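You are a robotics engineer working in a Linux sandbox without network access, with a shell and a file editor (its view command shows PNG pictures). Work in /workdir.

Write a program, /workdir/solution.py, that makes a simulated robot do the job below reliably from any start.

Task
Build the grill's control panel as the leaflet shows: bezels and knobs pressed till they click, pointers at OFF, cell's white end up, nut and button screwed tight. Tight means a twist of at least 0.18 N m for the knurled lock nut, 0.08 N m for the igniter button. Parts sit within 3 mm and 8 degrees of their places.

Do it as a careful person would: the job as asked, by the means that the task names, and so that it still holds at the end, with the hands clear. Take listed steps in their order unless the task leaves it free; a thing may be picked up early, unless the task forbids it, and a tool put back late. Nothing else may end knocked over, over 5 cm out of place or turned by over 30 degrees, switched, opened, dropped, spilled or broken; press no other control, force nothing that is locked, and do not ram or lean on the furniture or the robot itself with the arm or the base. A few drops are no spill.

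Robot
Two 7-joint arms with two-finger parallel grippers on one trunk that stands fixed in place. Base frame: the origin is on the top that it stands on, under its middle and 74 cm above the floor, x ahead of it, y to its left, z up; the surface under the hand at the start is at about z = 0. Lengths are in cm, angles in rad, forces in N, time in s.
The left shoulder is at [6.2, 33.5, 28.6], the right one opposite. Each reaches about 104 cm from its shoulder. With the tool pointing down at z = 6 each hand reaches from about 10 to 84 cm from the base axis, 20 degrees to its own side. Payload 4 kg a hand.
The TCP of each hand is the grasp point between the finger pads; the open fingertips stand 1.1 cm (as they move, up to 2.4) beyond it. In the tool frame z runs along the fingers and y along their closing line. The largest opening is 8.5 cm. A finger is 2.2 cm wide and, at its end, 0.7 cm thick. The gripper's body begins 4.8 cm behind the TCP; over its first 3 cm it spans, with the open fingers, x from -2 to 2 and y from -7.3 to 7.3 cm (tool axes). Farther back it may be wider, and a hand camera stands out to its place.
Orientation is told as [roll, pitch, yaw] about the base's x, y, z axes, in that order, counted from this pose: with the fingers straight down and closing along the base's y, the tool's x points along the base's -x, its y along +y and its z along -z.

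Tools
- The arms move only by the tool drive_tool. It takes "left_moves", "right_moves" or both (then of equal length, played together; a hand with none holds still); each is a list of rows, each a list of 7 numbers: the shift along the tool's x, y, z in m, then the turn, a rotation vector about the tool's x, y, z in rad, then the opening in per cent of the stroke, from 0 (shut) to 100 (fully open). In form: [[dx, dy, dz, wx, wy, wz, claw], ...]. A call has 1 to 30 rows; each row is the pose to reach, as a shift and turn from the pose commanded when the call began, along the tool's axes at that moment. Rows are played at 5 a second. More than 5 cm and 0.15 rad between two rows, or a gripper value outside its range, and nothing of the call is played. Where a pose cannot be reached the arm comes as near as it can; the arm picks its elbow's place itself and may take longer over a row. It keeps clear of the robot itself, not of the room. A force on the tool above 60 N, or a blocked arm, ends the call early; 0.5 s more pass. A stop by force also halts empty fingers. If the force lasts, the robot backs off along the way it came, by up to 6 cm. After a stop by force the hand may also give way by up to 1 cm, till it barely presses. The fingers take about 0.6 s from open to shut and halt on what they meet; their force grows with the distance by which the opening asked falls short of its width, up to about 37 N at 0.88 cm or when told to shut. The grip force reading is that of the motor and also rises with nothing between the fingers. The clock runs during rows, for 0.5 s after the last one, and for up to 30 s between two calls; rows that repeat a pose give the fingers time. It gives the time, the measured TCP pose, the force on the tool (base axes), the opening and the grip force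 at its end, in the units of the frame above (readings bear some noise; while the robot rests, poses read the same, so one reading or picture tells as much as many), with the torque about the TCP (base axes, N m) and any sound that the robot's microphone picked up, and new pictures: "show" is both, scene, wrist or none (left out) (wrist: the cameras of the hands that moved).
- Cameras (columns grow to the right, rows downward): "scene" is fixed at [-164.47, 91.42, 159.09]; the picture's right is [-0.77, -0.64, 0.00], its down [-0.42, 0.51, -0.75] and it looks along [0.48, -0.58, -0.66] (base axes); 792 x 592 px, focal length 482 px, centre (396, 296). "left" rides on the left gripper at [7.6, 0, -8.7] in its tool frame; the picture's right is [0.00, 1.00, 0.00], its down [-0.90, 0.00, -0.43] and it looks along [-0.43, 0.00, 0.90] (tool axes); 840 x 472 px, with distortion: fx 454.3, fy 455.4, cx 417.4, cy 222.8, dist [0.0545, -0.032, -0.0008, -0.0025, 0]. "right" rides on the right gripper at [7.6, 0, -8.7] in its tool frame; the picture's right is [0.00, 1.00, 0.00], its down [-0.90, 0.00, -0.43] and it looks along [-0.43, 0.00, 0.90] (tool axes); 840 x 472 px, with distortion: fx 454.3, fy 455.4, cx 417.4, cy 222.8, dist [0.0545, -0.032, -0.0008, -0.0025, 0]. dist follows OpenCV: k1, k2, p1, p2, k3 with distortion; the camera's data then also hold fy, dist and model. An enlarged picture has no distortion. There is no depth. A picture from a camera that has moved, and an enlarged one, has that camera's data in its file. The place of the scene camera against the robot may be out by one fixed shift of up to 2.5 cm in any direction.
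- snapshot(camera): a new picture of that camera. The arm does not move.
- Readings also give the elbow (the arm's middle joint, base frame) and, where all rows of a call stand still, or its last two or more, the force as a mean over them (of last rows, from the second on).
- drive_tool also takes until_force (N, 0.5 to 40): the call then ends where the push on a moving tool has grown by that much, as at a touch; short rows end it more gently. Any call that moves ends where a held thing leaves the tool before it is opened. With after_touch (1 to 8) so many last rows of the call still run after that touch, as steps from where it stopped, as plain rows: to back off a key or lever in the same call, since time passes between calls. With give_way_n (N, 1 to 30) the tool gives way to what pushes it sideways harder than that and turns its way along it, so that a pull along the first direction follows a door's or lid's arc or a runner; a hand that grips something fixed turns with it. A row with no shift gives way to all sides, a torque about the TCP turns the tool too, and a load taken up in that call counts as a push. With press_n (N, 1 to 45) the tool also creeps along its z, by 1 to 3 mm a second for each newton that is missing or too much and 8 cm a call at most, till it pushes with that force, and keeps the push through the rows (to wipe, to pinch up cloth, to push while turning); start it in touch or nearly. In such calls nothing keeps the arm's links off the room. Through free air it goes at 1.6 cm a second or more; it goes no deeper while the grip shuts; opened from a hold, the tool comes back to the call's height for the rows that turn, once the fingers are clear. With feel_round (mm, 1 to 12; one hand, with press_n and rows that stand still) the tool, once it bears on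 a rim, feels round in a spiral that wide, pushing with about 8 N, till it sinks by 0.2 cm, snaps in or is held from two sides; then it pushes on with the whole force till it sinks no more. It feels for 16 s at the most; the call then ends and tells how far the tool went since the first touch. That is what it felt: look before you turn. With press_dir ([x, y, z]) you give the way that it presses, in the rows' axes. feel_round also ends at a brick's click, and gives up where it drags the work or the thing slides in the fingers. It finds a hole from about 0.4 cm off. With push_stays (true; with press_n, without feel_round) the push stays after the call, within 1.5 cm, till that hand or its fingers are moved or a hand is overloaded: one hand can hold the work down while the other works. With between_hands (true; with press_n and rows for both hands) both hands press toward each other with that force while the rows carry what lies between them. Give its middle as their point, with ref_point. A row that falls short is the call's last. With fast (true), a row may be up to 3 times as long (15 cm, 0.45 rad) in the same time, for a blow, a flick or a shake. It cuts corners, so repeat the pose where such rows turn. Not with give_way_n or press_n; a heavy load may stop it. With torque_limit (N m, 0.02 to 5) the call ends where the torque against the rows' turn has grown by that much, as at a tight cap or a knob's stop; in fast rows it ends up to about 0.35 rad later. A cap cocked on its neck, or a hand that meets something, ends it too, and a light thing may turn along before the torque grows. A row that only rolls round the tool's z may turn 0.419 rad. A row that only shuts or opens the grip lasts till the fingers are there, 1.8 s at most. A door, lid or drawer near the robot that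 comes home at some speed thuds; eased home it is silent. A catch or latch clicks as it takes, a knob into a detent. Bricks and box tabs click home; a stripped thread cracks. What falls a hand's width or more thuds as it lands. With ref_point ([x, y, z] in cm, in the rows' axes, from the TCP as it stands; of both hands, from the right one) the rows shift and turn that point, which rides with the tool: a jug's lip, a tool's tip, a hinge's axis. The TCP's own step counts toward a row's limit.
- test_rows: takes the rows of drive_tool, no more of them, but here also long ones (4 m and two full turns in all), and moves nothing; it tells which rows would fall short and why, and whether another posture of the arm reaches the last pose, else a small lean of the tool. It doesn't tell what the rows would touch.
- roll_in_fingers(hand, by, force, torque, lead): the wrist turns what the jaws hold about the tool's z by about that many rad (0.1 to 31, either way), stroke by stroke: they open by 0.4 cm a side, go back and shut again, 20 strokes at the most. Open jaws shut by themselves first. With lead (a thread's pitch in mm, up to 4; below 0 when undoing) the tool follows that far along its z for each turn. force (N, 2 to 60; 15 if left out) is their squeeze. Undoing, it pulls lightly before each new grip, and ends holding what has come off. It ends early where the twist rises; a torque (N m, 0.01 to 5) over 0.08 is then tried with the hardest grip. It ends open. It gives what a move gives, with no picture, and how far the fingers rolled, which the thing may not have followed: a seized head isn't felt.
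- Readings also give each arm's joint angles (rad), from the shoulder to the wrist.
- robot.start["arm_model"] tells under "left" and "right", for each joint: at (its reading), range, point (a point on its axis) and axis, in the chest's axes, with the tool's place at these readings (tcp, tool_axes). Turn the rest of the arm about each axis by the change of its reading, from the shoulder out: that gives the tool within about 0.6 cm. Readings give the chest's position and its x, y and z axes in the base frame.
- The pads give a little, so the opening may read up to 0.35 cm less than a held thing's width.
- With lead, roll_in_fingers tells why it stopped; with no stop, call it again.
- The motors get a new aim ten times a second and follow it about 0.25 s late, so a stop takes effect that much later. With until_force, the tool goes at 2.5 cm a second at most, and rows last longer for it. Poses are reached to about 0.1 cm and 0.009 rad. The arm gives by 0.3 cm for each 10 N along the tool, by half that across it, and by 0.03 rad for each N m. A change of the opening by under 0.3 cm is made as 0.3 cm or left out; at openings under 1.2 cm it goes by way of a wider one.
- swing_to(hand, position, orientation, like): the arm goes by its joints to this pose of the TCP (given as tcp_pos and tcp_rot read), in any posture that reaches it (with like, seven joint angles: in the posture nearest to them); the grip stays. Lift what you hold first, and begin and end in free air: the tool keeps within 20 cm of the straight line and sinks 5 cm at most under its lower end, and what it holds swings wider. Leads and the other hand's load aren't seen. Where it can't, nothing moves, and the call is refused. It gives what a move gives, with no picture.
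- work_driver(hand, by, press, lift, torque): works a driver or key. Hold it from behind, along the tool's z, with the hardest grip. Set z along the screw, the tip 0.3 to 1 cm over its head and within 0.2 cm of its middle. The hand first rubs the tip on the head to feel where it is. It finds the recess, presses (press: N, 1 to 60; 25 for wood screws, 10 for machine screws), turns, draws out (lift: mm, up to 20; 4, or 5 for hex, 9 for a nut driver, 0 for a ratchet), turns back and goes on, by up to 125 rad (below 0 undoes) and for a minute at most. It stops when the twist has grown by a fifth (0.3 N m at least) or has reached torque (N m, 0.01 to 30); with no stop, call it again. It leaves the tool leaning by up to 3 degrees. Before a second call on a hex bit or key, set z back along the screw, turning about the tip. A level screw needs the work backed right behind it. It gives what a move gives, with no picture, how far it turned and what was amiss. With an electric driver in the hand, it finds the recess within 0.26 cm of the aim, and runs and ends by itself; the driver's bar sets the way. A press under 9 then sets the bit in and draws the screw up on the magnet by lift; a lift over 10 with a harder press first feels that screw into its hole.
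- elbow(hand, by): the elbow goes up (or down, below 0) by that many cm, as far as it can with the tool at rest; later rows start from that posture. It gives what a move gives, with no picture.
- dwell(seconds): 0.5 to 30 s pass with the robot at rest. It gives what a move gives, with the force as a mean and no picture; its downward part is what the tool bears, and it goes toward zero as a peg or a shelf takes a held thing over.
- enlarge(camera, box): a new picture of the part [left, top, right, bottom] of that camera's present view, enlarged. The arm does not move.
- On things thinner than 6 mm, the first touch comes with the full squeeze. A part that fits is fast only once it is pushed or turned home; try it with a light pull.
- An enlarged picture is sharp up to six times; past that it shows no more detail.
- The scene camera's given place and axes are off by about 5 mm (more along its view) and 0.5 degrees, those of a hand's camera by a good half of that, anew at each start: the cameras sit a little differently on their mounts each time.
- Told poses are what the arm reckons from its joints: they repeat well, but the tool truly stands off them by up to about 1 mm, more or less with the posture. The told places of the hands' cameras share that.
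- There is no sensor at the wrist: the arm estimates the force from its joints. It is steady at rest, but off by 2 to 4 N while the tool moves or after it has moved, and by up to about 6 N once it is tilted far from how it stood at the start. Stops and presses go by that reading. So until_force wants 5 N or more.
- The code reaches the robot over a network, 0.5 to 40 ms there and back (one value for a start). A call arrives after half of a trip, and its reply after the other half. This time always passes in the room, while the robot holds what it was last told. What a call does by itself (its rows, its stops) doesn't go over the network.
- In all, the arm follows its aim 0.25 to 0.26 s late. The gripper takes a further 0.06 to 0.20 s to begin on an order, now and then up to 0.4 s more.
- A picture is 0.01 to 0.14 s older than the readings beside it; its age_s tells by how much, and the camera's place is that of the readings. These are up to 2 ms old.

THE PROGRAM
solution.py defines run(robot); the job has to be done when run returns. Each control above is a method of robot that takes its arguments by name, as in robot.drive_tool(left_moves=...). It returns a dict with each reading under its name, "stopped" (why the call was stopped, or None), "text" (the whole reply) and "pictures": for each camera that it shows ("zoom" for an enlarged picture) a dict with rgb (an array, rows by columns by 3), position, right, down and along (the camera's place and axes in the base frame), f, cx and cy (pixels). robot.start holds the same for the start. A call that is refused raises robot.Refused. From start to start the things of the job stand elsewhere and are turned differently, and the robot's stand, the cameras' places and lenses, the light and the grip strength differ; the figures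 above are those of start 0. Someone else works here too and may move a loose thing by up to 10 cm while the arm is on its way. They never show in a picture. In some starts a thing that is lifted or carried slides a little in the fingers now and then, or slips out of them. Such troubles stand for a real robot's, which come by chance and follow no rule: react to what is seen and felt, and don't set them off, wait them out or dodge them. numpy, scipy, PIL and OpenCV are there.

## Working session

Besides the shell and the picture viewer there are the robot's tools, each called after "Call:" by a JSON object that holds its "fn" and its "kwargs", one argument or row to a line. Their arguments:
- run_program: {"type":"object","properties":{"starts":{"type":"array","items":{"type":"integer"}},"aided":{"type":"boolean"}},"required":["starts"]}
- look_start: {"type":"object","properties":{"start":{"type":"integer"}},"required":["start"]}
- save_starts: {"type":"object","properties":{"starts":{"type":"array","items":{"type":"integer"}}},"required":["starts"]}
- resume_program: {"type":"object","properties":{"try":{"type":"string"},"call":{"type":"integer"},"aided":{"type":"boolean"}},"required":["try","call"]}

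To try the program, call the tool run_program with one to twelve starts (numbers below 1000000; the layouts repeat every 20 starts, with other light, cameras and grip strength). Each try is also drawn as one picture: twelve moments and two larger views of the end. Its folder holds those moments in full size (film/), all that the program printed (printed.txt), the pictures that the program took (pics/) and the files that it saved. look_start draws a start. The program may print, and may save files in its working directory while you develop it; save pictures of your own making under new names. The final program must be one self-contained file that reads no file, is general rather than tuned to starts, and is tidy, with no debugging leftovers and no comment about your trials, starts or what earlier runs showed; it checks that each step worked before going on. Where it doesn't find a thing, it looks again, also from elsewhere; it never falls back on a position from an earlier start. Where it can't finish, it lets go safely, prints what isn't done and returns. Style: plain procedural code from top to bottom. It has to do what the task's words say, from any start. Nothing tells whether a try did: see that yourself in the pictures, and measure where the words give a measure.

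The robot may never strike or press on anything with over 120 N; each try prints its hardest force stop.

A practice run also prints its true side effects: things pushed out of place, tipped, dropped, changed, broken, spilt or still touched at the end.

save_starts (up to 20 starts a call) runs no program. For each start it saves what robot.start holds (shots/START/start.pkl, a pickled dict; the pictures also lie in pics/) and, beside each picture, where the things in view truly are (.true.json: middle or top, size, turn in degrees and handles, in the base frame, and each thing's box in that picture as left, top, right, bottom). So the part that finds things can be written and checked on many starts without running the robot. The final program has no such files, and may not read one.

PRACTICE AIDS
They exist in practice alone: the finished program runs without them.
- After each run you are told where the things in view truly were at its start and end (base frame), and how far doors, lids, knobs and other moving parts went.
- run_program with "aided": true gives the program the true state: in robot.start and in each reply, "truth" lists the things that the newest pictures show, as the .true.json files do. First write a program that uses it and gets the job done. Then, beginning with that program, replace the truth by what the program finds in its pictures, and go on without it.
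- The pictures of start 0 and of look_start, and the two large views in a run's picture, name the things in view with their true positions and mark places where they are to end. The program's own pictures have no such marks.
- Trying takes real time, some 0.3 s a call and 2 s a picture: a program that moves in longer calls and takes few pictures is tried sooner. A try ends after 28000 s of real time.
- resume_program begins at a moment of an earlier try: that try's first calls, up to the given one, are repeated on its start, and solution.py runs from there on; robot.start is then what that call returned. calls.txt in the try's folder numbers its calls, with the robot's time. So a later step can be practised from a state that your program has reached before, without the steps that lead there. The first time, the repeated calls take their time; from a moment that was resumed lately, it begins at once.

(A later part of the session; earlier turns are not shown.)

```bash
cd /workdir; cut -c1-230 runs/018_start0/log.txt
```

```text
[56] jig [(0.97, [27.16, 13.72, 0.0, -0.0]), (0.56, [-4.26, -9.83, 0.0, 6.2])]
[102] calibrated left 30 median miss 0.007 [-0.13, 0.089, 0.032] [-2.686, 3.695, -3.878] [27.125, 13.958, 0.0, 0.001]
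[152] calibrated right 19 median miss 0.009 [-0.07, 0.151, 0.124] [2.945, 7.824, 5.037] [27.172, 13.947, 0.0, -0.002]
[162] found panel 2.0 [41.836, 14.137, 0.0, -0.011] ERR [-0.06, -0.11, -0.05, 0.01] tilt 0
[162] found nut 1.0 [61.259, 47.392, 0.0, 0.0] ERR [-0.04, -0.01, 0.0, 0.0] tilt 0
[162] found button 1.0 [58.239, 53.77, 0.0, 0.0] ERR [-0.16, -0.03, -0.05, 0.0] tilt 0
[162] found bezel 1.0 [12.458, -13.52, 0.0, 0.0] ERR [-0.04, -0.02, -0.05, 0.0] tilt 0
[162] found bezel 1.0 [33.232, -17.075, 0.0, 0.0] ERR [0.03, -0.07, -0.05, -0.0] tilt 0
[162] found bezel 1.0 [47.369, -16.158, 0.0, 0.0] ERR [-0.03, -0.16, -0.05, 0.0] tilt 0
[162] found bezel 1.0 [65.614, -10.931, 0.0, 0.0] ERR [0.11, -0.13, -0.05, 0.0] tilt 0
[162] found module 0.999 [45.637, 60.574, 0.0, 0.576] ERR [0.04, -0.03, 0.0, 0.0] tilt 0
[162] found valve 0.996 [50.178, 46.969, 0.0, 1.443] ERR [-0.12, 0.06, 0.0, -0.04] tilt 0
[162] found cell 0.989 [31.965, 46.185, 0.0, 0.0] ERR [-0.14, -0.12, 0.0, -0.0] tilt 0
[162] found valve 0.988 [35.067, 50.803, 0.0, 1.848] ERR [-0.02, 0.04, 0.0, -0.05] tilt 0
[162] found valve 0.988 [17.328, 9.55, 0.0, 0.541] ERR [0.01, 0.04, 0.0, -0.07] tilt 0
[162] found valve 0.988 [18.217, 23.718, 0.0, 5.246] ERR [-0.0, 0.07, 0.0, 0.03] tilt 0
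[162] found knob 0.95 [12.933, -26.584, 0.0, 1.482] ERR [-0.07, -0.08, 0.0, -0.02] tilt 0
[162] found knob 0.949 [23.4, -32.011, 0.0, 0.83] ERR [0.1, -0.11, 0.0, 0.1] tilt 0
[162] found knob 0.949 [54.688, -24.468, 0.0, 3.109] ERR [0.09, -0.17, 0.0, -0.08] tilt 0
[162] found knob 0.948 [37.345, -25.527, 0.0, 2.833] ERR [0.25, 0.07, 0.0, 0.18] tilt 0
[162] wall 74 posts 3227
[184] choose valve (2.9, 18.5) left at [50.178, 46.969, 0.0, 1.443] yaw 4.584 pitch 0 w 2.2 cost 3.415  end [30.008, 32.461, 6.027, 3.143, 0.0]
[188]   sight valve [50.242, 46.896, 0.0, 1.493] (0.989531397819519, 0.7663327534993489, array([ 0.00566772, -0.03406878,  0.05396041])) ERR [-0.05, -0.01, 0.0, 0.01] tilt 0
[196]   grip 2.21 36.7 [-0.002, 0.014, -0.077, -0.0, 0.0] [-0.4, -1.3, 0.3]
[202]   truly held [0.1, 0.01, -0.018] turn -0.002 tilt 1
[202]   as held [-0.157, 0.044, 0.157, 0.054, -0.011] 0.806 opening 2.21
[202]   seat seen [-0.039, -0.013] 0.999
[209] move stopped left stopped in row 9 (left hand): the force on the tool changed by as much as was asked; the commanded pose now lies on the row's line, as far along as the tool got [29.97, 32.48, 5.98, 3.141, 0.0] [30.008, 32.
[209]   lowered [-0.038, 0.019, -0.047, -0.001, 0.0] [-0.5, -1.2, 0.1]
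[213]   built valve True ERR [0.01, -0.04, 0.0, 0.0] tilt 0
[213] choose valve (2.9, 8.5) left at [17.328, 9.55, 0.0, 0.541] yaw 3.682 pitch 0 w 2.2 cost 0.037  end [30.017, 22.461, 6.027, 3.143, 0.0]
[217]   sight valve [17.23, 9.467, 0.0, 0.606] (0.9897258877754211, 0.6209442138671875, array([-0.01547435, -0.04085796,  0.06235339])) ERR [-0.09, -0.05, 0.0, -0.0] tilt 0
[225]   grip 2.21 36.9 [-0.03, -0.017, 0.083, -0.001, -0.002] [-1.8, -0.7, 2.6]
[229]   truly held [0.132, -0.002, 0.093] turn 0.004 tilt 0
[229]   as held [-0.066, 0.051, 0.3, 0.047, -0.085] 0.769 opening 2.21
[229]   seat seen [-0.032, 0.0] 0.999
[237] move stopped left stopped in row 5 (left hand): the force on the tool changed by as much as was asked; the commanded pose now lies on the row's line, as far along as the tool got [30.04, 22.4, 7.32, 3.146, 0.0] [30.017, 22.4
[237]   lowered [0.023, -0.061, 1.293, 0.004, 0.0] [-0.1, -1.6, -1.7]
[239]   pressed {} [0.033, -0.041, 1.293, 0.004, 0.0] [-0.3, -1.6, 8.3] 
[244]   pressed {'feel_round': 4} [-0.377, -0.071, 0.113, -0.008, 0.037] [-0.2, -0.4, 0.5] .02, 28.55]
chest axes: [[1.0, 0.0, 0.0], [0.0, 1.0, 0.0], [0.0, 0.0, 1.0]]
stopped in row 8 (left hand): it sank and bears again, or is held from two sides; the commanded pose is now the measured one
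[248]   built valve True ERR [0.02, 0.06, 0.0, 0.0] tilt 0
[248] choose valve (2.9, -8.5) left at [35.067, 50.803, 0.0, 1.848] yaw 4.99 pitch 0 w 2.2 cost 0.049  end [30.033, 5.461, 6.027, 3.143, 0.0]
[253]   sight valve [35.089, 50.726, 0.0, 1.898] (0.989211916923523, 0.8172355651855469, array([ 0.00364282, -0.03886467, -0.03128952])) ERR [-0.0, -0.04, 0.0, -0.0] tilt 0
[261]   grip 2.21 37.1 [0.111, 0.044, -0.007, -0.001, 0.003] [-1.9, -0.4, -0.6]
[268]   truly held [0.042, -0.036, -0.037] turn -0.006 tilt 0
[268]   as held [-0.15, 0.017, 0.248, 0.065, -0.075] 0.803 opening 2.21
[268]   seat seen [-0.055, 0.014] 0.999
[276] move stopped left stopped in row 6 (left hand): the force on the tool changed by as much as was asked; the commanded pose now lies on the row's line, as far along as the tool got [30.07, 5.49, 7.19, 3.147, 0.003] [30.033, 5.
[276]   lowered [0.037, 0.029, 1.163, 0.005, 0.003] [0.0, -0.7, 1.5]
[278]   pressed {} [0.057, 0.019, 1.163, 0.003, 0.002] [-0.8, 0.8, 8.9] 
[285]   pressed {'feel_round': 4} [-0.163, 0.039, -0.057, 0.001, 0.017] [-0.5, -0.5, 0.5] .02, 28.55]
chest axes: [[1.0, 0.0, 0.0], [0.0, 1.0, 0.0], [0.0, 0.0, 1.0]]
stopped in row 8 (left hand): it sank and bears again, or is held from two sides; the commanded pose is now the measured one
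[289]   built valve True ERR [0.03, -0.04, 0.0, 0.0] tilt 0
[301] choose valve (2.9, -18.5) right at [18.217, 23.718, 0.0, 5.246] yaw 8.388 pitch 0 w 2.2 cost 3.68  end [30.043, -4.557, 6.027, 3.14, 0.0]
[306]   sight valve [18.266, 23.753, 0.0, 5.217] (0.9913160800933838, 0.6602328618367513, array([0.00298845, 0.05046321, 0.05165697])) ERR [0.05, 0.1, 0.0, -0.0] tilt 0
[315]   grip 2.21 36.8 [-0.016, -0.023, -0.017, -0.005, -0.002] [-1.2, -0.5, -1.6]
[320]   truly held [0.01, -0.036, -0.027] turn 0.009 tilt 0
[320]   as held [-0.221, -0.018, 0.286, 0.081, -0.025] 0.844 opening 2.21
[320]   seat seen [0.026, 0.004] 0.999
[328] move stopped right stopped in row 9 (right hand): the force on the tool changed by as much as was asked; the commanded pose now lies on the row's line, as far along as the tool got [29.99, -4.5, 6.16, 3.142, -0.002] [30.043,
[328]   lowered [-0.053, 0.057, 0.133, 0.002, -0.002] [-3.5, -1.1, -3.1]
[332]   built valve True ERR [0.04, 0.04, 0.0, -0.0] tilt 0
[345] choose module (0, 0) left at [45.637, 60.574, 0.0, 0.576] yaw 2.147 pitch 0 w 2.8 cost 0.7  end [27.125, 13.958, 6.237, 1.572, 0.0]
[350]   sight module [45.587, 60.616, 0.0, 3.715] (0.9988879561424255, 0.8366348478529189, array([ 0.02238344, -0.10934984,  0.08384615])) ERR [-0.01, 0.02, 0.0, -0.0] tilt 0
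[358]   grip 2.82 36.8 [-0.027, -0.086, -0.037, 0.008, 0.004] [-0.1, -1.2, -0.7]
[364]   truly held [-0.06, -0.06, -0.007] turn -3.138 tilt 0
[364]   as held [-0.045, -0.026, -0.019, -0.008, -0.003] 0.812 opening 2.82
[364]   seat seen [-0.016, 0.029] 0.955
[372] move stopped left stopped in row 8 (left hand): the force on the tool changed by as much as was asked; the commanded pose now lies on the row's line, as far along as the tool got [27.13, 13.96, 7.57, 1.576, 0.002] [27.125, 1
[372]   lowered [0.005, 0.002, 1.333, 0.004, 0.002] [-0.6, -1.2, -1.8]
[374]   pressed {} [0.025, 0.012, 0.003, 0.002, 0.004] [-0.9, -0.8, 12.0] 
[378]   built module True ERR [0.02, -0.04, -0.0, 0.0] tilt 0
[378] choose panel (0, 0) left at [41.836, 14.137, 0.0, -0.011] yaw 1.56 pitch 0 w 0.3 cost 0.726  end [35.375, 13.966, 9.05, 1.572, 0.0]
[382]   sight panel [41.883, 14.153, 0.0, -0.01] (1.0, 0.9768815994262695, array([-0.01172491,  0.17136284, -0.00567342])) ERR [-0.02, -0.1, -0.05, 0.01] tilt 0
[394]   grip 0.29 32.8 [0.007, 0.089, -0.05, 0.001, -0.002] [-0.3, -0.1, -1.0]
[398]   truly held [0.028, 0.043, 0.123] turn 0.007 tilt 1
[398]   as held [0.089, -0.018, 0.147, -0.004, 0.0] 0.309 opening 0.32
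[407] move stopped left stopped in row 19 (left hand): the force on the tool changed by as much as was asked; the commanded pose now lies on the row's line, as far along as the tool got [35.38, 13.99, 9.01, 1.568, -0.001] [35.375,
[407]   lowered [0.005, 0.024, -0.04, -0.004, -0.001] [-1.9, -0.9, -2.7]
[410]   built panel True ERR [0.02, -0.04, -0.05, 0.0] tilt 0
[410] choose nut (0, 0) left at [61.259, 47.392, 0.0, 0.0] yaw 4.189 pitch 0 w 3.35 cost 0.854  end [27.125, 13.958, 8.906, 4.19, 0.0]
[418]   sight nut [61.28, 47.375, 0.0, 0.0] (1.0, 0.8865965207417806, array([ 0.02104653, -0.01744082])) ERR [-0.02, -0.03, 0.0, 0.0] tilt 0
[426]   grip 3.23 36.4 [-0.04, 0.015, 0.004, 0.008, -0.005] [-0.3, -1.4, -0.2]
[432]   truly held [0.068, -0.059, 0.044] turn -1.781 tilt 1
[432]   as held [0.055, -0.035, -0.005, -0.004, -0.002] 0.853 opening 3.23
[432]   seat seen [-0.016, 0.037] 0.899
[442] move stopped left stopped in row 11 (left hand): the force on the tool changed by as much as was asked; the commanded pose now lies on the row's line, as far along as the tool got [27.07, 13.91, 9.53, 4.188, 0.002] [27.125, 
[442]   lowered [-0.055, -0.048, 0.624, -0.001, 0.002] [-1.7, -1.8, 0.7]
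[509]   rolled 17.977 None [27.05, 14.05, 9.2, -1.222, 0.005]
[532]   rolled 0.75 the twist at the wrist rose to the torque asked for [27.07, 14.03, 9.16, 0.881, -0.01]
[541]   built nut True ERR [0.02, -0.04, 0.0, 0.0] tilt 0
[541]    test left [27.125, 13.958, 10.306, 1.048, 0.0] left hand would fall short: row 4 (row 4: joint 6, 7 at its end (1 is at the shoulder); short by 0.4 cm and 0.157 rad; another posture of the arm reac
[541] choose cell (0, 0) left at [31.965, 46.185, 0.0, 0.0] yaw 1.571 pitch 0 w 1.4 cost 4.31  end [27.125, 13.958, 10.306, 4.19, 0.0]
[548]   sight cell [32.11, 46.223, 0.0, 0.0] (0.9944366812705994, 0.9938145875930786, array([0.00731655, 0.13338344])) ERR [0.01, -0.08, 0.0, -0.0] tilt 0
[556]   grip 1.41 36.8 [-0.1, -0.043, -0.006, 0.003, 0.002] [-3.0, -2.5, 1.0]
[565]   truly held [-0.138, 0.002, -0.046] turn 0.324 tilt 1
[565]   as held [-0.02, -0.006, -0.111, 0.053, 0.0] 0.84 opening 1.41
[565]   seat seen [-0.055, 0.002] 0.979
[574] move stopped left stopped in row 20 (left hand): the force on the tool changed by as much as was asked; the commanded pose now lies on the row's line, as far along as the tool got [27.14, 14.02, 11.0, 4.196, 0.002] [27.125, 
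[574]   lowered [0.015, 0.062, 0.694, -0.0, 0.002] [0.3, 1.8, 2.0]
[578]   built cell True ERR [0.12, -0.04, 0.0, -0.0] tilt 0
[578] choose button (0, 0) left at [58.239, 53.77, 0.0, 0.0] yaw 1.571 pitch 0 w 2.85 cost 0.883  end [27.125, 13.958, 10.483, 3.928, 0.0]
[586]   sight button [58.493, 53.62, 0.0, 0.0] (1.0, 0.6719485521316528, array([0.04751999, 0.02864425])) ERR [0.09, -0.18, -0.05, 0.0] tilt 0
[593]   grip 2.88 36.5 [-0.033, -0.01, 0.027, 0.0, 0.002] [-1.9, -1.9, -1.8]
[601]   as held [0.016, 0.009, 0.118, -0.088, -0.011] 0.666 opening 2.88
[601]   seat seen [-0.077, 0.06] 0.913
[609] move stopped left stopped in row 6 (left hand): the force on the tool changed by as much as was asked; the commanded pose now lies on the row's line, as far along as the tool got [27.12, 13.92, 11.5, 3.93, 0.002] [27.125, 13
[609]   lowered [-0.005, -0.038, 1.017, -0.002, 0.002] [-0.7, -1.2, 1.5]
[612]   pressed {} [0.015, -0.058, 1.017, -0.002, 0.004] [-1.7, -0.4, 9.4] 
[619]   pressed {'feel_round': 4} [0.075, 0.192, 0.697, -0.007, 0.0] [-0.5, -1.5, 1.5] .02, 28.55]
chest axes: [[1.0, 0.0, 0.0], [0.0, 1.0, 0.0], [0.0, 0.0, 1.0]]
stopped in row 8 (left hand): it sank and bears again, or is held from two sides; the commanded pose is now the measured one
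[685]   rolled 17.977 None [27.08, 14.01, 10.75, -1.487, -0.005]
[708]   rolled 0.541 the twist at the wrist rose to the torque asked for [27.11, 14.06, 10.7, 1.913, 0.002]
[714]   built button True 
[714]    test left [12.458, -13.52, 11.499, 0.0, 0.0] left hand would fall short: row 5, 6, 7, 8, 9 (row 5: the arm would meet the robot's body; short by 1.6 cm and 1.361 rad; another posture of the arm r
[714]    test left [12.458, -13.52, 11.499, 0.262, 0.0] left hand would fall short: row 6, 7, 8, 9 (row 6: the arm would meet the robot's body; short by 1.4 cm and 1.1 rad; another posture of the arm reache
[714]    test left [12.458, -13.52, 11.499, 0.524, 0.0] left hand would fall short: row 5, 6, 7, 8 (row 5: the arm would meet the robot's body; short by 2.1 cm and 1.326 rad; another posture of the arm reac
[714]    test left [12.458, -13.52, 11.499, 0.785, 0.0] left hand would fall short: row 5, 6, 7, 8 (row 5: the arm would meet the robot's body; short by 2.5 cm and 1.588 rad; another posture of the arm reac
[714] choose bezel (2.9, 18.5) left at [12.458, -13.52, 0.0, 0.0] yaw 1.047 pitch 0 w 5.7 cost 0.132  end [30.008, 32.461, 8.419, 3.928, 0.0]
[724]   sight bezel [12.526, -13.545, 0.0, 0.0] (1.0, 0.8644652962684631, array([-0.17383926, -0.11759172])) ERR [0.03, -0.05, -0.05, 0.0] tilt 0
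[733]   grip 5.76 36.7 [-0.016, -0.025, -0.019, -0.007, 0.0] [-0.5, -1.0, 0.3]
[741]   truly held [-0.136, -0.005, 0.041] turn -2.808 tilt 0
[741]   as held [-0.063, -0.041, -0.037, -0.028, -0.01] 0.935 opening 5.76
[741]   seat seen [0.024, 0.057] 0.929
[750] move stopped left stopped in row 14 (left hand): the force on the tool changed by as much as was asked; the commanded pose now lies on the row's line, as far along as the tool got [30.13, 32.53, 8.54, 3.925, 0.002] [30.008, 
[750]   lowered [0.122, 0.069, 0.121, 0.0, 0.002] [-1.1, 1.0, 0.4]
[752]   press 14 [0.01, 0.0, -0.02, 0.002, -0.002]
[754]   press 22 [0.02, 0.01, -0.03, 0.002, -0.002]
[762] move stopped left stopped in row 9 (left hand): the force on the tool changed by as much as was asked; the commanded pose now lies on the row's line, as far along as the tool got [30.17, 32.57, 9.49, 3.927, 0.001] [30.13, 32
[762]   on top -0.098
[764] heard: snap
[764]   press top 30 -0.248
[765] move stopped left stopped in row 1 (left hand): the held thing left the tool; the commanded pose is now the measured one [30.14, 32.58, 12.33, 3.925, 0.0] [30.18, 32.6, 13.34, 3.925, 0.004]
[768]   built bezel True ERR [-0.09, -0.04, -0.03, -0.0] tilt 0
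[768] choose bezel (2.9, 8.5) left at [33.232, -17.075, 0.0, 0.0] yaw 1.309 pitch 0 w 5.7 cost 0.0  end [30.017, 22.461, 8.419, 0.786, 0.0]
[776]   sight bezel [33.24, -17.103, 0.0, 0.0] (1.0, 0.7813186645507812, array([-0.02698956, -0.09865472])) ERR [0.04, -0.1, -0.05, -0.0] tilt 0
[784]   grip 5.76 37.0 [0.01, 0.013, 0.061, 0.005, 0.009] [-0.7, -3.2, 0.3]
[789]   truly held [-0.144, 0.039, 0.031] turn 1.168 tilt 1
[789]   as held [-0.009, -0.013, 0.07, -0.031, -0.016] 0.912 opening 5.76
[789]   seat seen [0.018, -0.055] 0.929
[798] move stopped left stopped in row 13 (left hand): the force on the tool changed by as much as was asked; the commanded pose now lies on the row's line, as far along as the tool got [29.99, 22.43, 8.63, 0.786, 0.0] [30.017, 22
[798]   lowered [-0.027, -0.031, 0.211, -0.001, 0.0] [-1.8, -1.3, 1.6]
[800]   press 14 [0.02, -0.04, -0.04, 0.0, 0.0]
[802] heard: snap
[802]   press 22 [-0.01, -0.02, -0.15, 0.003, -0.002]
[806]   built bezel True ERR [-0.08, -0.04, -0.03, -0.0] tilt 0
< truncated lines 152-213 >
...e shoulder); short by 3.0 cm and 1.431 rad; another posture of th
[917]    test left [37.345, -25.527, 12.432, 2.356, 0.0] left hand would fall short: row 6 (row 6: the arm is stretched; short by 2.1 cm and 0.035 rad; another posture of the arm reaches the last pose)
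[917]    test left [37.345, -25.527, 12.432, 3.142, 0.0] left hand would fall short: row 6 (row 6: the arm is stretched; short by 2.1 cm and 0.0 rad; another posture of the arm reaches the last pose)
[917]    test left [37.345, -25.527, 12.432, -0.785, 0.0] left hand would fall short: row 5, 6, 7 (row 5: joint 6, 7 at its end (1 is at the shoulder); short by 1.0 cm and 0.506 rad; another posture of the ar
[917]    test left [23.4, -32.011, 12.432, 0.262, 0.0] left hand would fall short: row 7 (row 7: joint 4, 6 at its end (1 is at the shoulder); short by 3.6 cm and 0.157 rad; another posture of the arm reac
[917]    test left [23.4, -32.011, 12.432, -1.047, 0.0] left hand would fall short: row 6, 7, 8 (row 6: joint 6, 7 at its end (1 is at the shoulder); short by 0.9 cm and 0.419 rad; another posture of the ar
[917]    test left [23.4, -32.011, 12.432, 4.712, 0.0] left hand would fall short: row 7 (row 7: joint 4, 6 at its end (1 is at the shoulder); short by 3.0 cm and 0.07 rad; another posture of the arm reach
[917]    test left [23.4, -32.011, 12.432, 0.524, 0.0] left hand would fall short: row 7 (row 7: joint 4, 6 at its end (1 is at the shoulder); short by 3.6 cm and 0.14 rad; another posture of the arm reach
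[930] choose knob (2.9, 18.5) right at [54.688, -24.468, 0.0, 3.109] yaw 1.309 pitch 0 w 4.5 cost 5.0 relay end [45.0, -1.0, 3.432, 2.094, 0.0]
[936]   sight knob [54.661, -24.38, 0.0, 3.162] (0.9493235945701599, 0.7493641926692083, array([ 0.09036009, -0.00876608, -0.03626851])) ERR [0.06, -0.08, 0.0, -0.03] tilt 0
[944]   grip 4.42 37.1 [0.029, 0.01, -0.032, 0.0, 0.005] [0.3, 3.1, -3.2]
[948]   truly held [0.022, -0.009, -0.072] turn 0.016 tilt 0
[948]   as held [-0.334, -0.033, 0.445, 0.01, -0.015] 0.968 opening 4.42
[954]   set aside [0.03, 0.07, -0.042, -0.002, 0.0]
[971] choose knob (2.9, 18.5) left at [45.0, -1.0, 0.0, 3.946] yaw 1.047 pitch 0 w 4.5 cost 0.7  end [30.008, 32.461, 10.232, 3.385, 0.0]
[977]   sight knob [45.016, -0.89, 0.0, 3.983] (0.9181235432624817, 0.7870558958787185, array([-0.03354563,  0.00988708,  0.02785515])) ERR [0.02, 0.01, 0.0, 0.02] tilt 0
[985]   grip 4.42 36.2 [-0.026, 0.1, -0.032, -0.003, -0.003] [-1.4, -1.8, 0.8]
[992]   truly held [-0.02, -0.003, 0.018] turn -0.034 tilt 0
[992]   as held [-0.389, 0.019, 0.499, 0.003, -0.038] 0.987 opening 4.35
[992]   seat seen [-0.015, -0.022] 0.731
[1001] move stopped left stopped in row 10 (left hand): the force on the tool changed by as much as was asked; the commanded pose now lies on the row's line, as far along as the tool got [30.01, 32.43, 10.4, 3.344, 0.0] [30.008, 3
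[1001]   lowered [0.002, -0.031, 0.168, -0.004, 0.0] [-1.3, -1.8, 1.4]
[1002]   press 14 [0.04, 0.01, -0.02, 0.0, -0.002]
[1004]   press 22 [0.04, 0.0, -0.03, 0.002, 0.002]
[1013] move stopped left stopped in row 9 (left hand): the force on the tool changed by as much as was asked; the commanded pose now lies on the row's line, as far along as the tool got [30.06, 32.33, 12.49, 3.337, -0.005] [30.01,
[1013]   on top -0.167
[1015] heard: snap
[1015]   press top 30 -0.297
[1020]   built knob True ERR [0.01, 0.06, -0.0, 0.04] tilt 0
[1020]    test left [37.345, -25.527, 12.432, 0.0, 0.0] left hand would fall short: row 8, 9, 10, 11 (row 8: joint 7 at its end (1 is at the shoulder); short by 1.5 cm and 0.716 rad; another posture of the 
[1020] choose knob (2.9, 8.5) left at [37.345, -25.527, 0.0, 2.833] yaw 0.262 pitch 0 w 4.5 cost 0.917  end [30.017, 22.461, 10.232, 3.713, 0.0]
[1030]   sight knob [36.763, -25.765, 0.0, 2.74] (0.7968789935112, 0.6173711189856896, array([-0.08234305,  0.06232279,  0.13043811])) ERR [-0.34, -0.16, 0.0, 0.09] tilt 0
[1038]   grip 4.42 36.4 [0.007, 0.045, -0.042, 0.0, 0.002] [-1.3, -1.0, -0.2]
[1040]    test left [27.494, 20.838, 19.4, 3.713, 0.0] left hand would fall short: row 7, 8 (row 7: joint 6, 7 at its end (1 is at the shoulder); short by 0.3 cm and 0.297 rad; another posture of the arm r
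[1051]   truly held [-0.402, -0.048, -0.019] turn -0.097 tilt 1
[1051]   as held [0.077, -0.029, 0.064, -0.175, -0.071] 0.792 opening 4.42
[1051]   seat seen [-0.038, -0.044] 0.673
[1060] move stopped left stopped in row 5 (left hand): the force on the tool changed by as much as was asked; the commanded pose now lies on the row's line, as far along as the tool got [30.02, 22.48, 11.82, 3.804, 0.0] [30.017, 2
[1060]   lowered [0.003, 0.019, 1.588, -0.001, 0.0] [-2.2, -0.7, 1.4]
[1062]   pressed {} [0.013, 0.019, 1.588, -0.001, 0.0] [-3.5, 0.0, 9.3] 
[1078]   pressed {'feel_round': 4} [0.013, 0.049, 1.588, -0.02, 0.005] [-1.2, 0.6, 7.8] l's z of: [5.934, -3.665]
the left tool went since the first touch: [0.0, 0.03, 0.0]
chest position: [-0.01, -0.02, 28.55]
chest axes: [[1.0, 0.0, 0.0001], [0.0, 1.0, 0.0001], [-0.0001, -0.0001, 1.0]]
[1080]   TROUBLE True [29.98, 22.49, 20.58, 3.803, 0.005] []
[1080]    test left [16.0, -15.0, 12.432, 0.0, 0.0] left hand would fall short: row 6, 7 (row 6: the arm would meet the robot's body; short by 1.5 cm and 0.785 rad; another posture of the arm reaches th
[1094]   truly held [-0.33, -0.019, -0.081] turn -0.086 tilt 0
[1094]   as held [0.164, -0.021, -0.077, -0.133, -0.044] 0.732 opening 4.42
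[1099]   set aside [-0.01, -0.07, -0.042, 0.0, 0.0]
[1102]    test left [30.017, 22.461, 10.232, 3.807, 0.0] left hand would fall short: row 4, 5 (row 4: joint 6, 7 at its end (1 is at the shoulder); short by 1.0 cm and 0.367 rad; another posture of the arm r
[1102]    test left [30.017, 22.461, 10.232, 4.069, 0.0] left hand would fall short: row 4, 5 (row 4: joint 6, 7 at its end (1 is at the shoulder); short by 0.4 cm and 0.122 rad; another posture of the arm r
[1102] choose knob (2.9, 8.5) left at [16.0, -15.0, 0.0, 2.477] yaw 0.524 pitch 0 w 4.5 cost 0.0  end [30.017, 22.461, 10.232, 4.331, 0.0]
[1104]   sight knob [16.308, -15.254, 0.0, 2.31] (0.9384019374847412, 0.7113118538489709, array([ 0.05233026, -0.06498137, -0.03677628])) ERR [0.01, -0.15, 0.0, -0.06] tilt 0
[1113]   grip 4.35 37.0 [0.022, -0.006, 0.088, -0.004, 0.0] [0.4, -1.3, 2.5]
[1124]   truly held [-0.162, -0.011, 0.108] turn 0.065 tilt 0
[1124]   as held [-0.46, -0.009, 0.566, 0.004, 0.033] 0.924 opening 4.35
[1124]   seat seen [0.017, 0.029] 0.742
[1132] move stopped left stopped in row 3 (left hand): the force on the tool changed by as much as was asked; the commanded pose now lies on the row's line, as far along as the tool got [30.02, 22.47, 11.95, 4.498, 0.004] [30.017,
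[1132]   lowered [0.003, 0.009, 1.718, 0.0, 0.004] [-0.6, -1.8, 0.3]
[1134]   pressed {} [0.023, -0.011, 1.718, 0.0, 0.004] [-2.1, -1.3, 9.4] 
[1151]   pressed {'feel_round': 4} [0.623, -0.111, 1.728, -0.007, -0.005] [1.9, -1.0, 6.0] 's z of: [6.283, -2.967]
the left tool went since the first touch: [0.6, -0.11, 0.0]
chest position: [-0.01, -0.02, 28.55]
chest axes: [[1.0, 0.0, 0.0001], [0.0, 1.0, 0.0001], [-0.0001, -0.0001, 1.0]]
[1152]   TROUBLE True [30.47, 22.38, 20.72, 4.489, -0.005] []
[1152]    test left [16.0, -15.0, 12.432, 0.0, 0.0] left hand would fall short: row 5, 6, 7 (row 5: the arm would meet the robot's body; short by 2.3 cm and 1.309 rad; another posture of the arm reaches
[1168]   truly held [-0.103, -0.04, 0.098] turn 0.066 tilt 0
[1168]   as held [-0.473, -0.007, 0.562, 0.019, 0.045] 0.908 opening 4.35
[1174] move stopped left stopped in row 7 (left hand): the force on the tool changed by as much as was asked; the commanded pose now lies on the row's line, as far along as the tool got [15.96, -15.03, 3.54, -0.002, 0.005] [16.0, 
[1174]   set aside [-0.04, -0.03, 0.108, 0.0, 0.005]
[1176] choose knob (2.9, 8.5) left at [16.0, -15.0, 0.0, 1.784] yaw 2.618 pitch 0 w 4.5 cost 0.0  end [30.017, 22.461, 10.232, 0.835, 0.0]
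[1183]   sight knob [16.244, -15.23, 0.0, 1.899] (0.9493107795715332, 0.7055730819702148, array([ 0.06312014, -0.12886215, -0.03555215])) ERR [0.14, -0.13, 0.0, 0.05] tilt 0
[1192]   grip 4.42 37.0 [-0.034, 0.04, 0.018, -0.002, 0.002] [-0.5, -1.6, -1.3]
[1198]   truly held [-0.139, -0.001, 0.029] turn -0.045 tilt 1
[1198]   as held [-0.502, 0.015, 0.493, 0.013, -0.021] 0.961 opening 4.42
[1198]   seat seen [-0.047, 0.001] 0.606
[1205] move stopped left stopped in row 5 (left hand): the force on the tool changed by as much as was asked; the commanded pose now lies on the row's line, as far along as the tool got [30.1, 22.47, 11.86, 0.721, 0.0] [30.017, 22
[1205]   lowered [0.083, 0.009, 1.628, 0.001, 0.0] [-0.4, 0.0, 0.5]
[1208]   pressed {} [0.073, 0.009, 1.628, 0.001, 0.002] [-2.0, 0.7, 8.8] 
[1224]   pressed {'feel_round': 4} [-0.387, 0.279, 1.578, -0.002, -0.007] [-1.3, -1.9, 3.7] ut the tool's z of: [2.793, -6.283]
the left tool went since the first touch: [-0.45, 0.26, -0.05]
chest position: [-0.01, -0.02, 28.55]
chest axes: [[1.0, 0.0, 0.0], [0.0, 1.0, 0.0], [0.0, 0.0, 1.0]]
[1225]   TROUBLE True [29.5, 22.85, 20.62, 0.717, -0.003] []
[1230]   truly held [-0.12, -0.007, -0.032] turn -0.047 tilt 1
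[1230]   as held [-0.501, -0.037, 0.439, 0.013, -0.023] 0.937 opening 4.42
[1236] move stopped left stopped in row 7 (left hand): the force on the tool changed by as much as was asked; the commanded pose now lies on the row's line, as far along as the tool got [15.91, -15.02, 3.37, 0.0, -0.003] [16.0, -1
[1236]   set aside [-0.09, -0.02, -0.062, 0.002, -0.003]
[1238] choose knob (2.9, 8.5) left at [16.0, -15.0, 0.0, -0.721] yaw 1.309 pitch 0 w 4.5 cost 0.0  end [30.017, 22.461, 10.232, 2.031, 0.0]
[1243]   sight knob [16.139, -15.236, 0.0, 5.557] (0.9493235945701599, 0.7870778303879958, array([ 0.10165807, -0.11283135, -0.03191076])) ERR [0.04, -0.24, 0.0, 0.04] tilt 0
[1248]   grip 4.51 36.2 [-0.029, -0.004, 0.008, 0.0, 0.002] [-0.1, -2.2, -1.2]
[1255]   truly held [-0.192, -0.013, 0.079] turn -0.049 tilt 0
[1255]   as held [-0.556, 0.019, 0.535, 0.011, -0.072] 0.906 opening 4.51
[1255]   seat seen [-0.032, 0.076] 0.573
[1264] move stopped left stopped in row 9 (left hand): the force on the tool changed by as much as was asked; the commanded pose now lies on the row's line, as far along as the tool got [30.07, 22.49, 10.6, 2.039, -0.002] [30.017,
[1264]   lowered [0.053, 0.029, 0.368, 0.003, -0.002] [-1.3, -1.6, -2.2]
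[1266] heard: snap
[1266]   press 14 [0.06, -0.06, -0.32, -0.011, 0.004]
[1269]   built knob True ERR [0.02, -0.14, -0.0, 0.05] tilt 0
[1269] choose knob (2.9, -8.5) left at [23.4, -32.011, 0.0, 0.83] yaw 1.047 pitch 0 w 4.5 cost 1.028  end [30.033, 5.461, 10.232, 0.218, 0.0]
[1275]   sight knob [23.269, -32.077, 0.0, 0.788] (0.9493235945701599, 0.7658608509944036, array([ 0.07827312, -0.0086555 ,  0.0283915 ])) ERR [-0.03, -0.18, 0.0, 0.06] tilt 0
[1284]   grip 4.42 36.3 [0.021, 0.017, 0.028, 0.002, -0.002] [-2.0, -2.0, 1.5]
[1289]   truly held [-0.149, -0.041, 0.117] turn -0.05 tilt 1
[1289]   as held [-0.477, -0.011, 0.497, 0.025, -0.031] 0.942 opening 4.42
[1289]   seat seen [0.062, 0.028] 0.642
[1298] move stopped left stopped in row 10 (left hand): the force on the tool changed by as much as was asked; the commanded pose now lies on the row's line, as far along as the tool got [29.97, 5.45, 10.46, 0.258, 0.0] [30.033, 5
[1298]   lowered [-0.063, -0.011, 0.228, -0.002, 0.0] [-0.4, -0.9, 1.8]
[1300]   press 14 [0.0, -0.02, -0.02, 0.006, 0.0]
[1301]   press 22 [-0.01, -0.03, -0.04, 0.007, 0.0]
[1310] move stopped left stopped in row 10 (left hand): the force on the tool changed by as much as was asked; the commanded pose now lies on the row's line, as far along as the tool got [29.96, 5.44, 12.47, 0.255, 0.001] [29.97, 
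[1310]   on top -0.247
[1312] heard: snap
[1312]   press top 30 -0.377
[1317]   built knob True ERR [0.03, -0.04, -0.0, 0.07] tilt 0
[1317]    test left [15.551, -25.072, 12.255, 3.665, -0.3] left hand would fall short: row 5, 6, 7, 8 (row 5: joint 7 at its end (1 is at the shoulder); short by 1.4 cm and 0.506 rad; another posture of the ar
[1317]    test left [15.071, -24.446, 12.255, 3.927, -0.3] left hand would fall short: row 6, 7, 8, 9 (row 6: joint 7 at its end (1 is at the shoulder); short by 0.6 cm and 0.209 rad; another posture of the ar
[1317]    test left [15.854, -25.802, 12.255, 3.403, -0.3] left hand would fall short: row 5, 6, 7, 8 (row 5: joint 7 at its end (1 is at the shoulder); short by 2.4 cm and 0.803 rad; another posture of the ar
[1317] choose knob (2.9, -18.5) left at [12.933, -26.584, 0.0, 1.482] yaw 3.142 pitch -0.3 w 4.5 cost 6.304 relay end [15.636, -15.0, 3.657, 0.0, -0.3]
[1325]   sight knob [13.063, -26.602, 0.0, 1.443] (0.9493235945701599, 0.7345214256873498, array([ 0.08856198, -0.06902426,  0.06631258])) ERR [0.06, -0.1, 0.0, -0.06] tilt 0
[1333]   grip 4.35 36.0 [-0.027, 0.012, -0.057, -0.002, -0.004] [-1.6, -0.1, -0.2]
[1334]    test left [12.976, -15.0, 12.255, 0.0, -0.3] left hand would fall short: row 5, 6 (row 5: the arm would meet the robot's body; short by 0.6 cm and 0.89 rad; another posture of the arm reaches the
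[1348]   truly held [0.003, -0.027, -0.071] turn 0.062 tilt 0
[1348]   as held [-0.281, -0.018, 0.419, 0.009, 0.118] 0.97 opening 4.35
[1354] move stopped left stopped in row 7 (left hand): the force on the tool changed by as much as was asked; the commanded pose now lies on the row's line, as far along as the tool got [15.51, -15.03, 3.62, 0.003, -0.304] [15.636
[1354]   set aside [-0.126, -0.031, -0.037, 0.007, -0.004]
[1357] choose knob (2.9, -18.5) left at [16.0, -15.0, 0.0, -1.703] yaw 6.021 pitch 0 w 4.5 cost 0.0  end [30.042, -4.539, 10.232, 1.442, 0.0]
[1360]   sight knob [15.862, -14.918, 0.0, 4.66] (0.8522201180458069, 0.8324028895451472, array([ 0.01197869,  0.0320155 , -0.04505062])) ERR [-0.04, 0.08, 0.0, -0.0] tilt 0
[1369]   grip 4.42 36.9 [0.028, 0.038, 0.018, -0.0, -0.002] [0.3, 0.6, -0.6]
[1374]   truly held [-0.088, -0.001, 0.008] turn 0.023 tilt 1
[1374]   as held [-0.42, -0.031, 0.538, 0.014, 0.046] 0.957 opening 4.42
[1374]   seat seen [0.012, -0.028] 0.644
[1384] move stopped left stopped in row 10 (left hand): the force on the tool changed by as much as was asked; the commanded pose now lies on the row's line, as far along as the tool got [30.04, -4.52, 10.45, 1.361, -0.002] [30.04
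[1384]   lowered [-0.002, 0.019, 0.218, -0.001, -0.002] [0.0, -1.0, 0.5]
[1385]   press 14 [0.0, -0.05, -0.03, -0.0, 0.004]
[1387]   press 22 [-0.01, -0.07, -0.04, 0.0, 0.004]
[1396] move stopped left stopped in row 10 (left hand): the force on the tool changed by as much as was asked; the commanded pose now lies on the row's line, as far along as the tool got [30.08, -4.51, 12.47, 1.36, -0.001] [30.04,
[1396]   on top -0.237
[1398] heard: snap
[1398]   press top 30 -0.377
[1402]   built knob True ERR [0.04, 0.06, -0.0, -0.02] tilt 0
[1410] END 0 left
```

View /workdir/runs/018_start0/film.png

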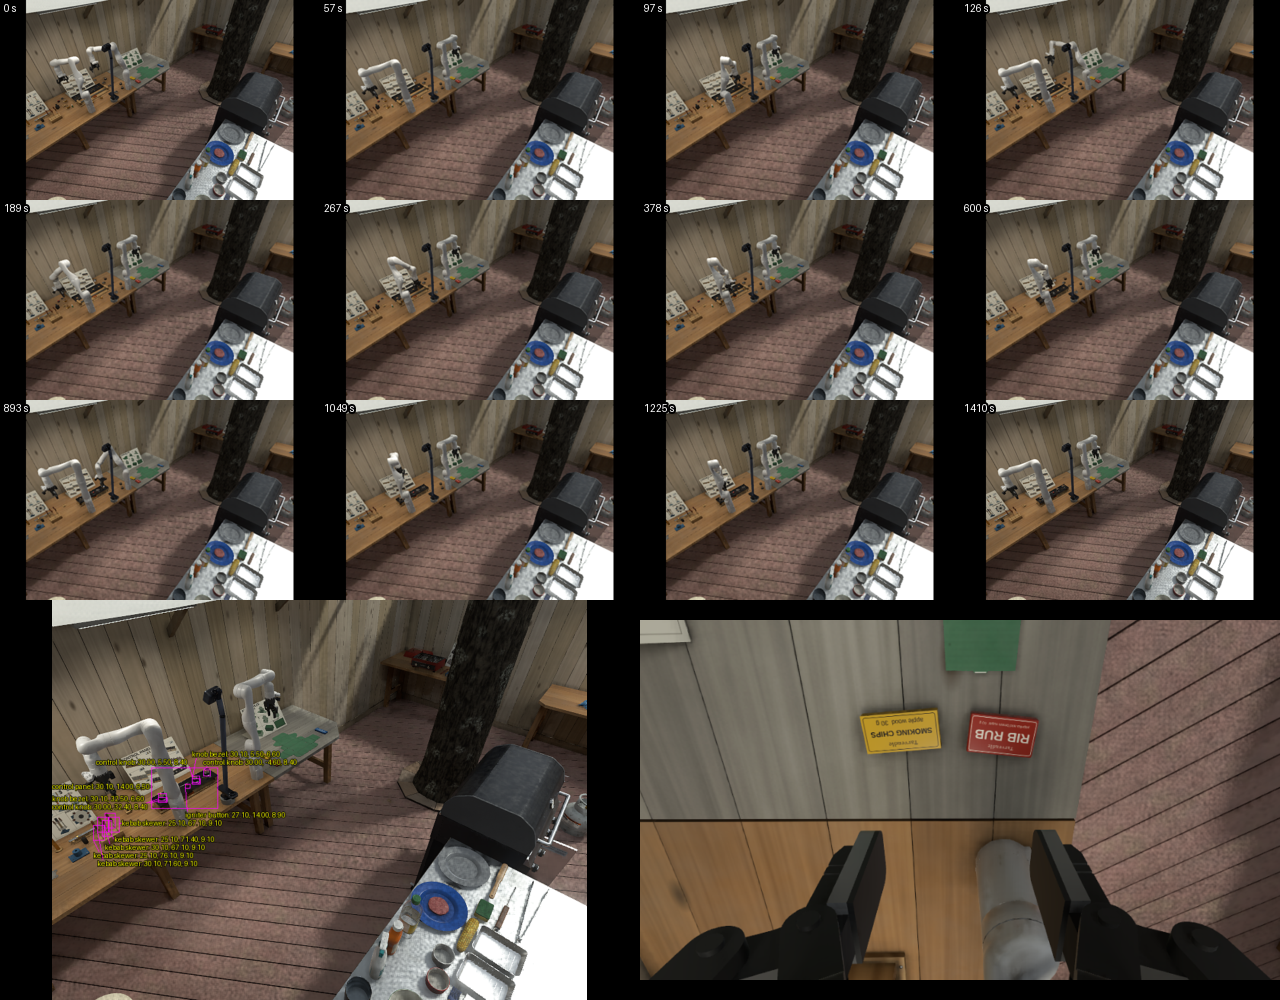

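```bash
cd /workdir; cat > dev/saved.py <<'EOF'
import pickle, glob, numpy as np, cv2, os, sys, math
def load(*names):
    ns={}; cwd=os.getcwd(); os.chdir('/tmp')
    for f in sorted(glob.glob('/workdir/src/[a-z]_*.py')): exec(compile(open(f).read(),f,'exec'),ns)
    os.chdir(cwd); ns['world']['now']={'clock':0}; ns['save']=lambda *a,**k:None
    return ns
P=load()
def view(f):
    v=pickle.load(open(f,'rb')); v['rgb']=cv2.imdecode(v['rgb'],1); v['file']=f
    use(v); return v
def use(v):
    P['world'].update(mount=v['mount'],wood=v['wood']); P['world']['now']['truth']=v['truth'] or []
def files(tag,runs='0*'): return sorted(glob.glob(f'/workdir/runs/{runs}/v*_{tag}.pkl'))
def true(v,kind,near):
    t=[P['true_place'](t,kind) for t in v['truth'] or [] if t['name']==P['NAMES'][kind]]
    if not t: return None
    p,tilt=min(t,key=lambda q:np.linalg.norm(q[0][:2]-near[:2]))
    return (p,tilt)
def crop(v,pts,scale=3,pad=20,draw=True,centre=None):
    uv=P['project'](v,pts[:,:3]); a=np.maximum(uv.min(0)-pad,0).astype(int); b=np.minimum(uv.max(0)+pad,v['rgb'].shape[1::-1]).astype(int)
    im=cv2.resize(v['rgb'][a[1]:b[1],a[0]:b[0],::-1],None,fx=scale,fy=scale,interpolation=cv2.INTER_CUBIC)
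    im=(255*(im/255)**0.7).astype(np.uint8)
    if draw:
        for u,w in (uv-a+0.5)*scale-0.5: cv2.circle(im,(int(u*16),int(w*16)),20,(0,255,0),-1,cv2.LINE_AA,4)
    return im
def tile(ims,name,cols=4,size=300):
    out=[]
    for im in ims:
        s=size/max(im.shape[:2]); im=cv2.resize(im,None,fx=s,fy=s,interpolation=cv2.INTER_AREA)
        c=np.zeros((size,size,3),np.uint8); c[:im.shape[0],:im.shape[1]]=im[:size,:size]; out.append(c)
    while len(out)%cols: out.append(np.zeros((size,size,3),np.uint8))
    cv2.imwrite(name,np.vstack([np.hstack(out[i:i+cols]) for i in range(0,len(out),cols)]))
def held_outline(v,outline,load=None):
    l=load or v['load']; axes=P['tool_axes'](v['tool'])
    return P['moved'](outline,np.array([*(v['tool'][:3]+axes@l['at']),l['turn']]),axes@P['tool_axes']([0,0,0,0,l['pitch']]).T)
EOF
cat > /tmp/h.py <<'EOF'
import sys; sys.path.insert(0,'/workdir/dev')
from saved import *
ims=[]
for k in ['valve','module','nut','cell','button','bezel','knob']:
    v=view(files('held_'+k)[0]); ims.append(crop(v,held_outline(v,P['OUTLINES'][k]),3,45))
v=view(files('held_panel')[0]); ims.append(v['rgb'][...,::-1])
tile(ims,'/tmp/o.png',4,450)
EOF
python3 /tmp/h.py
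```

```text
(no output)
```

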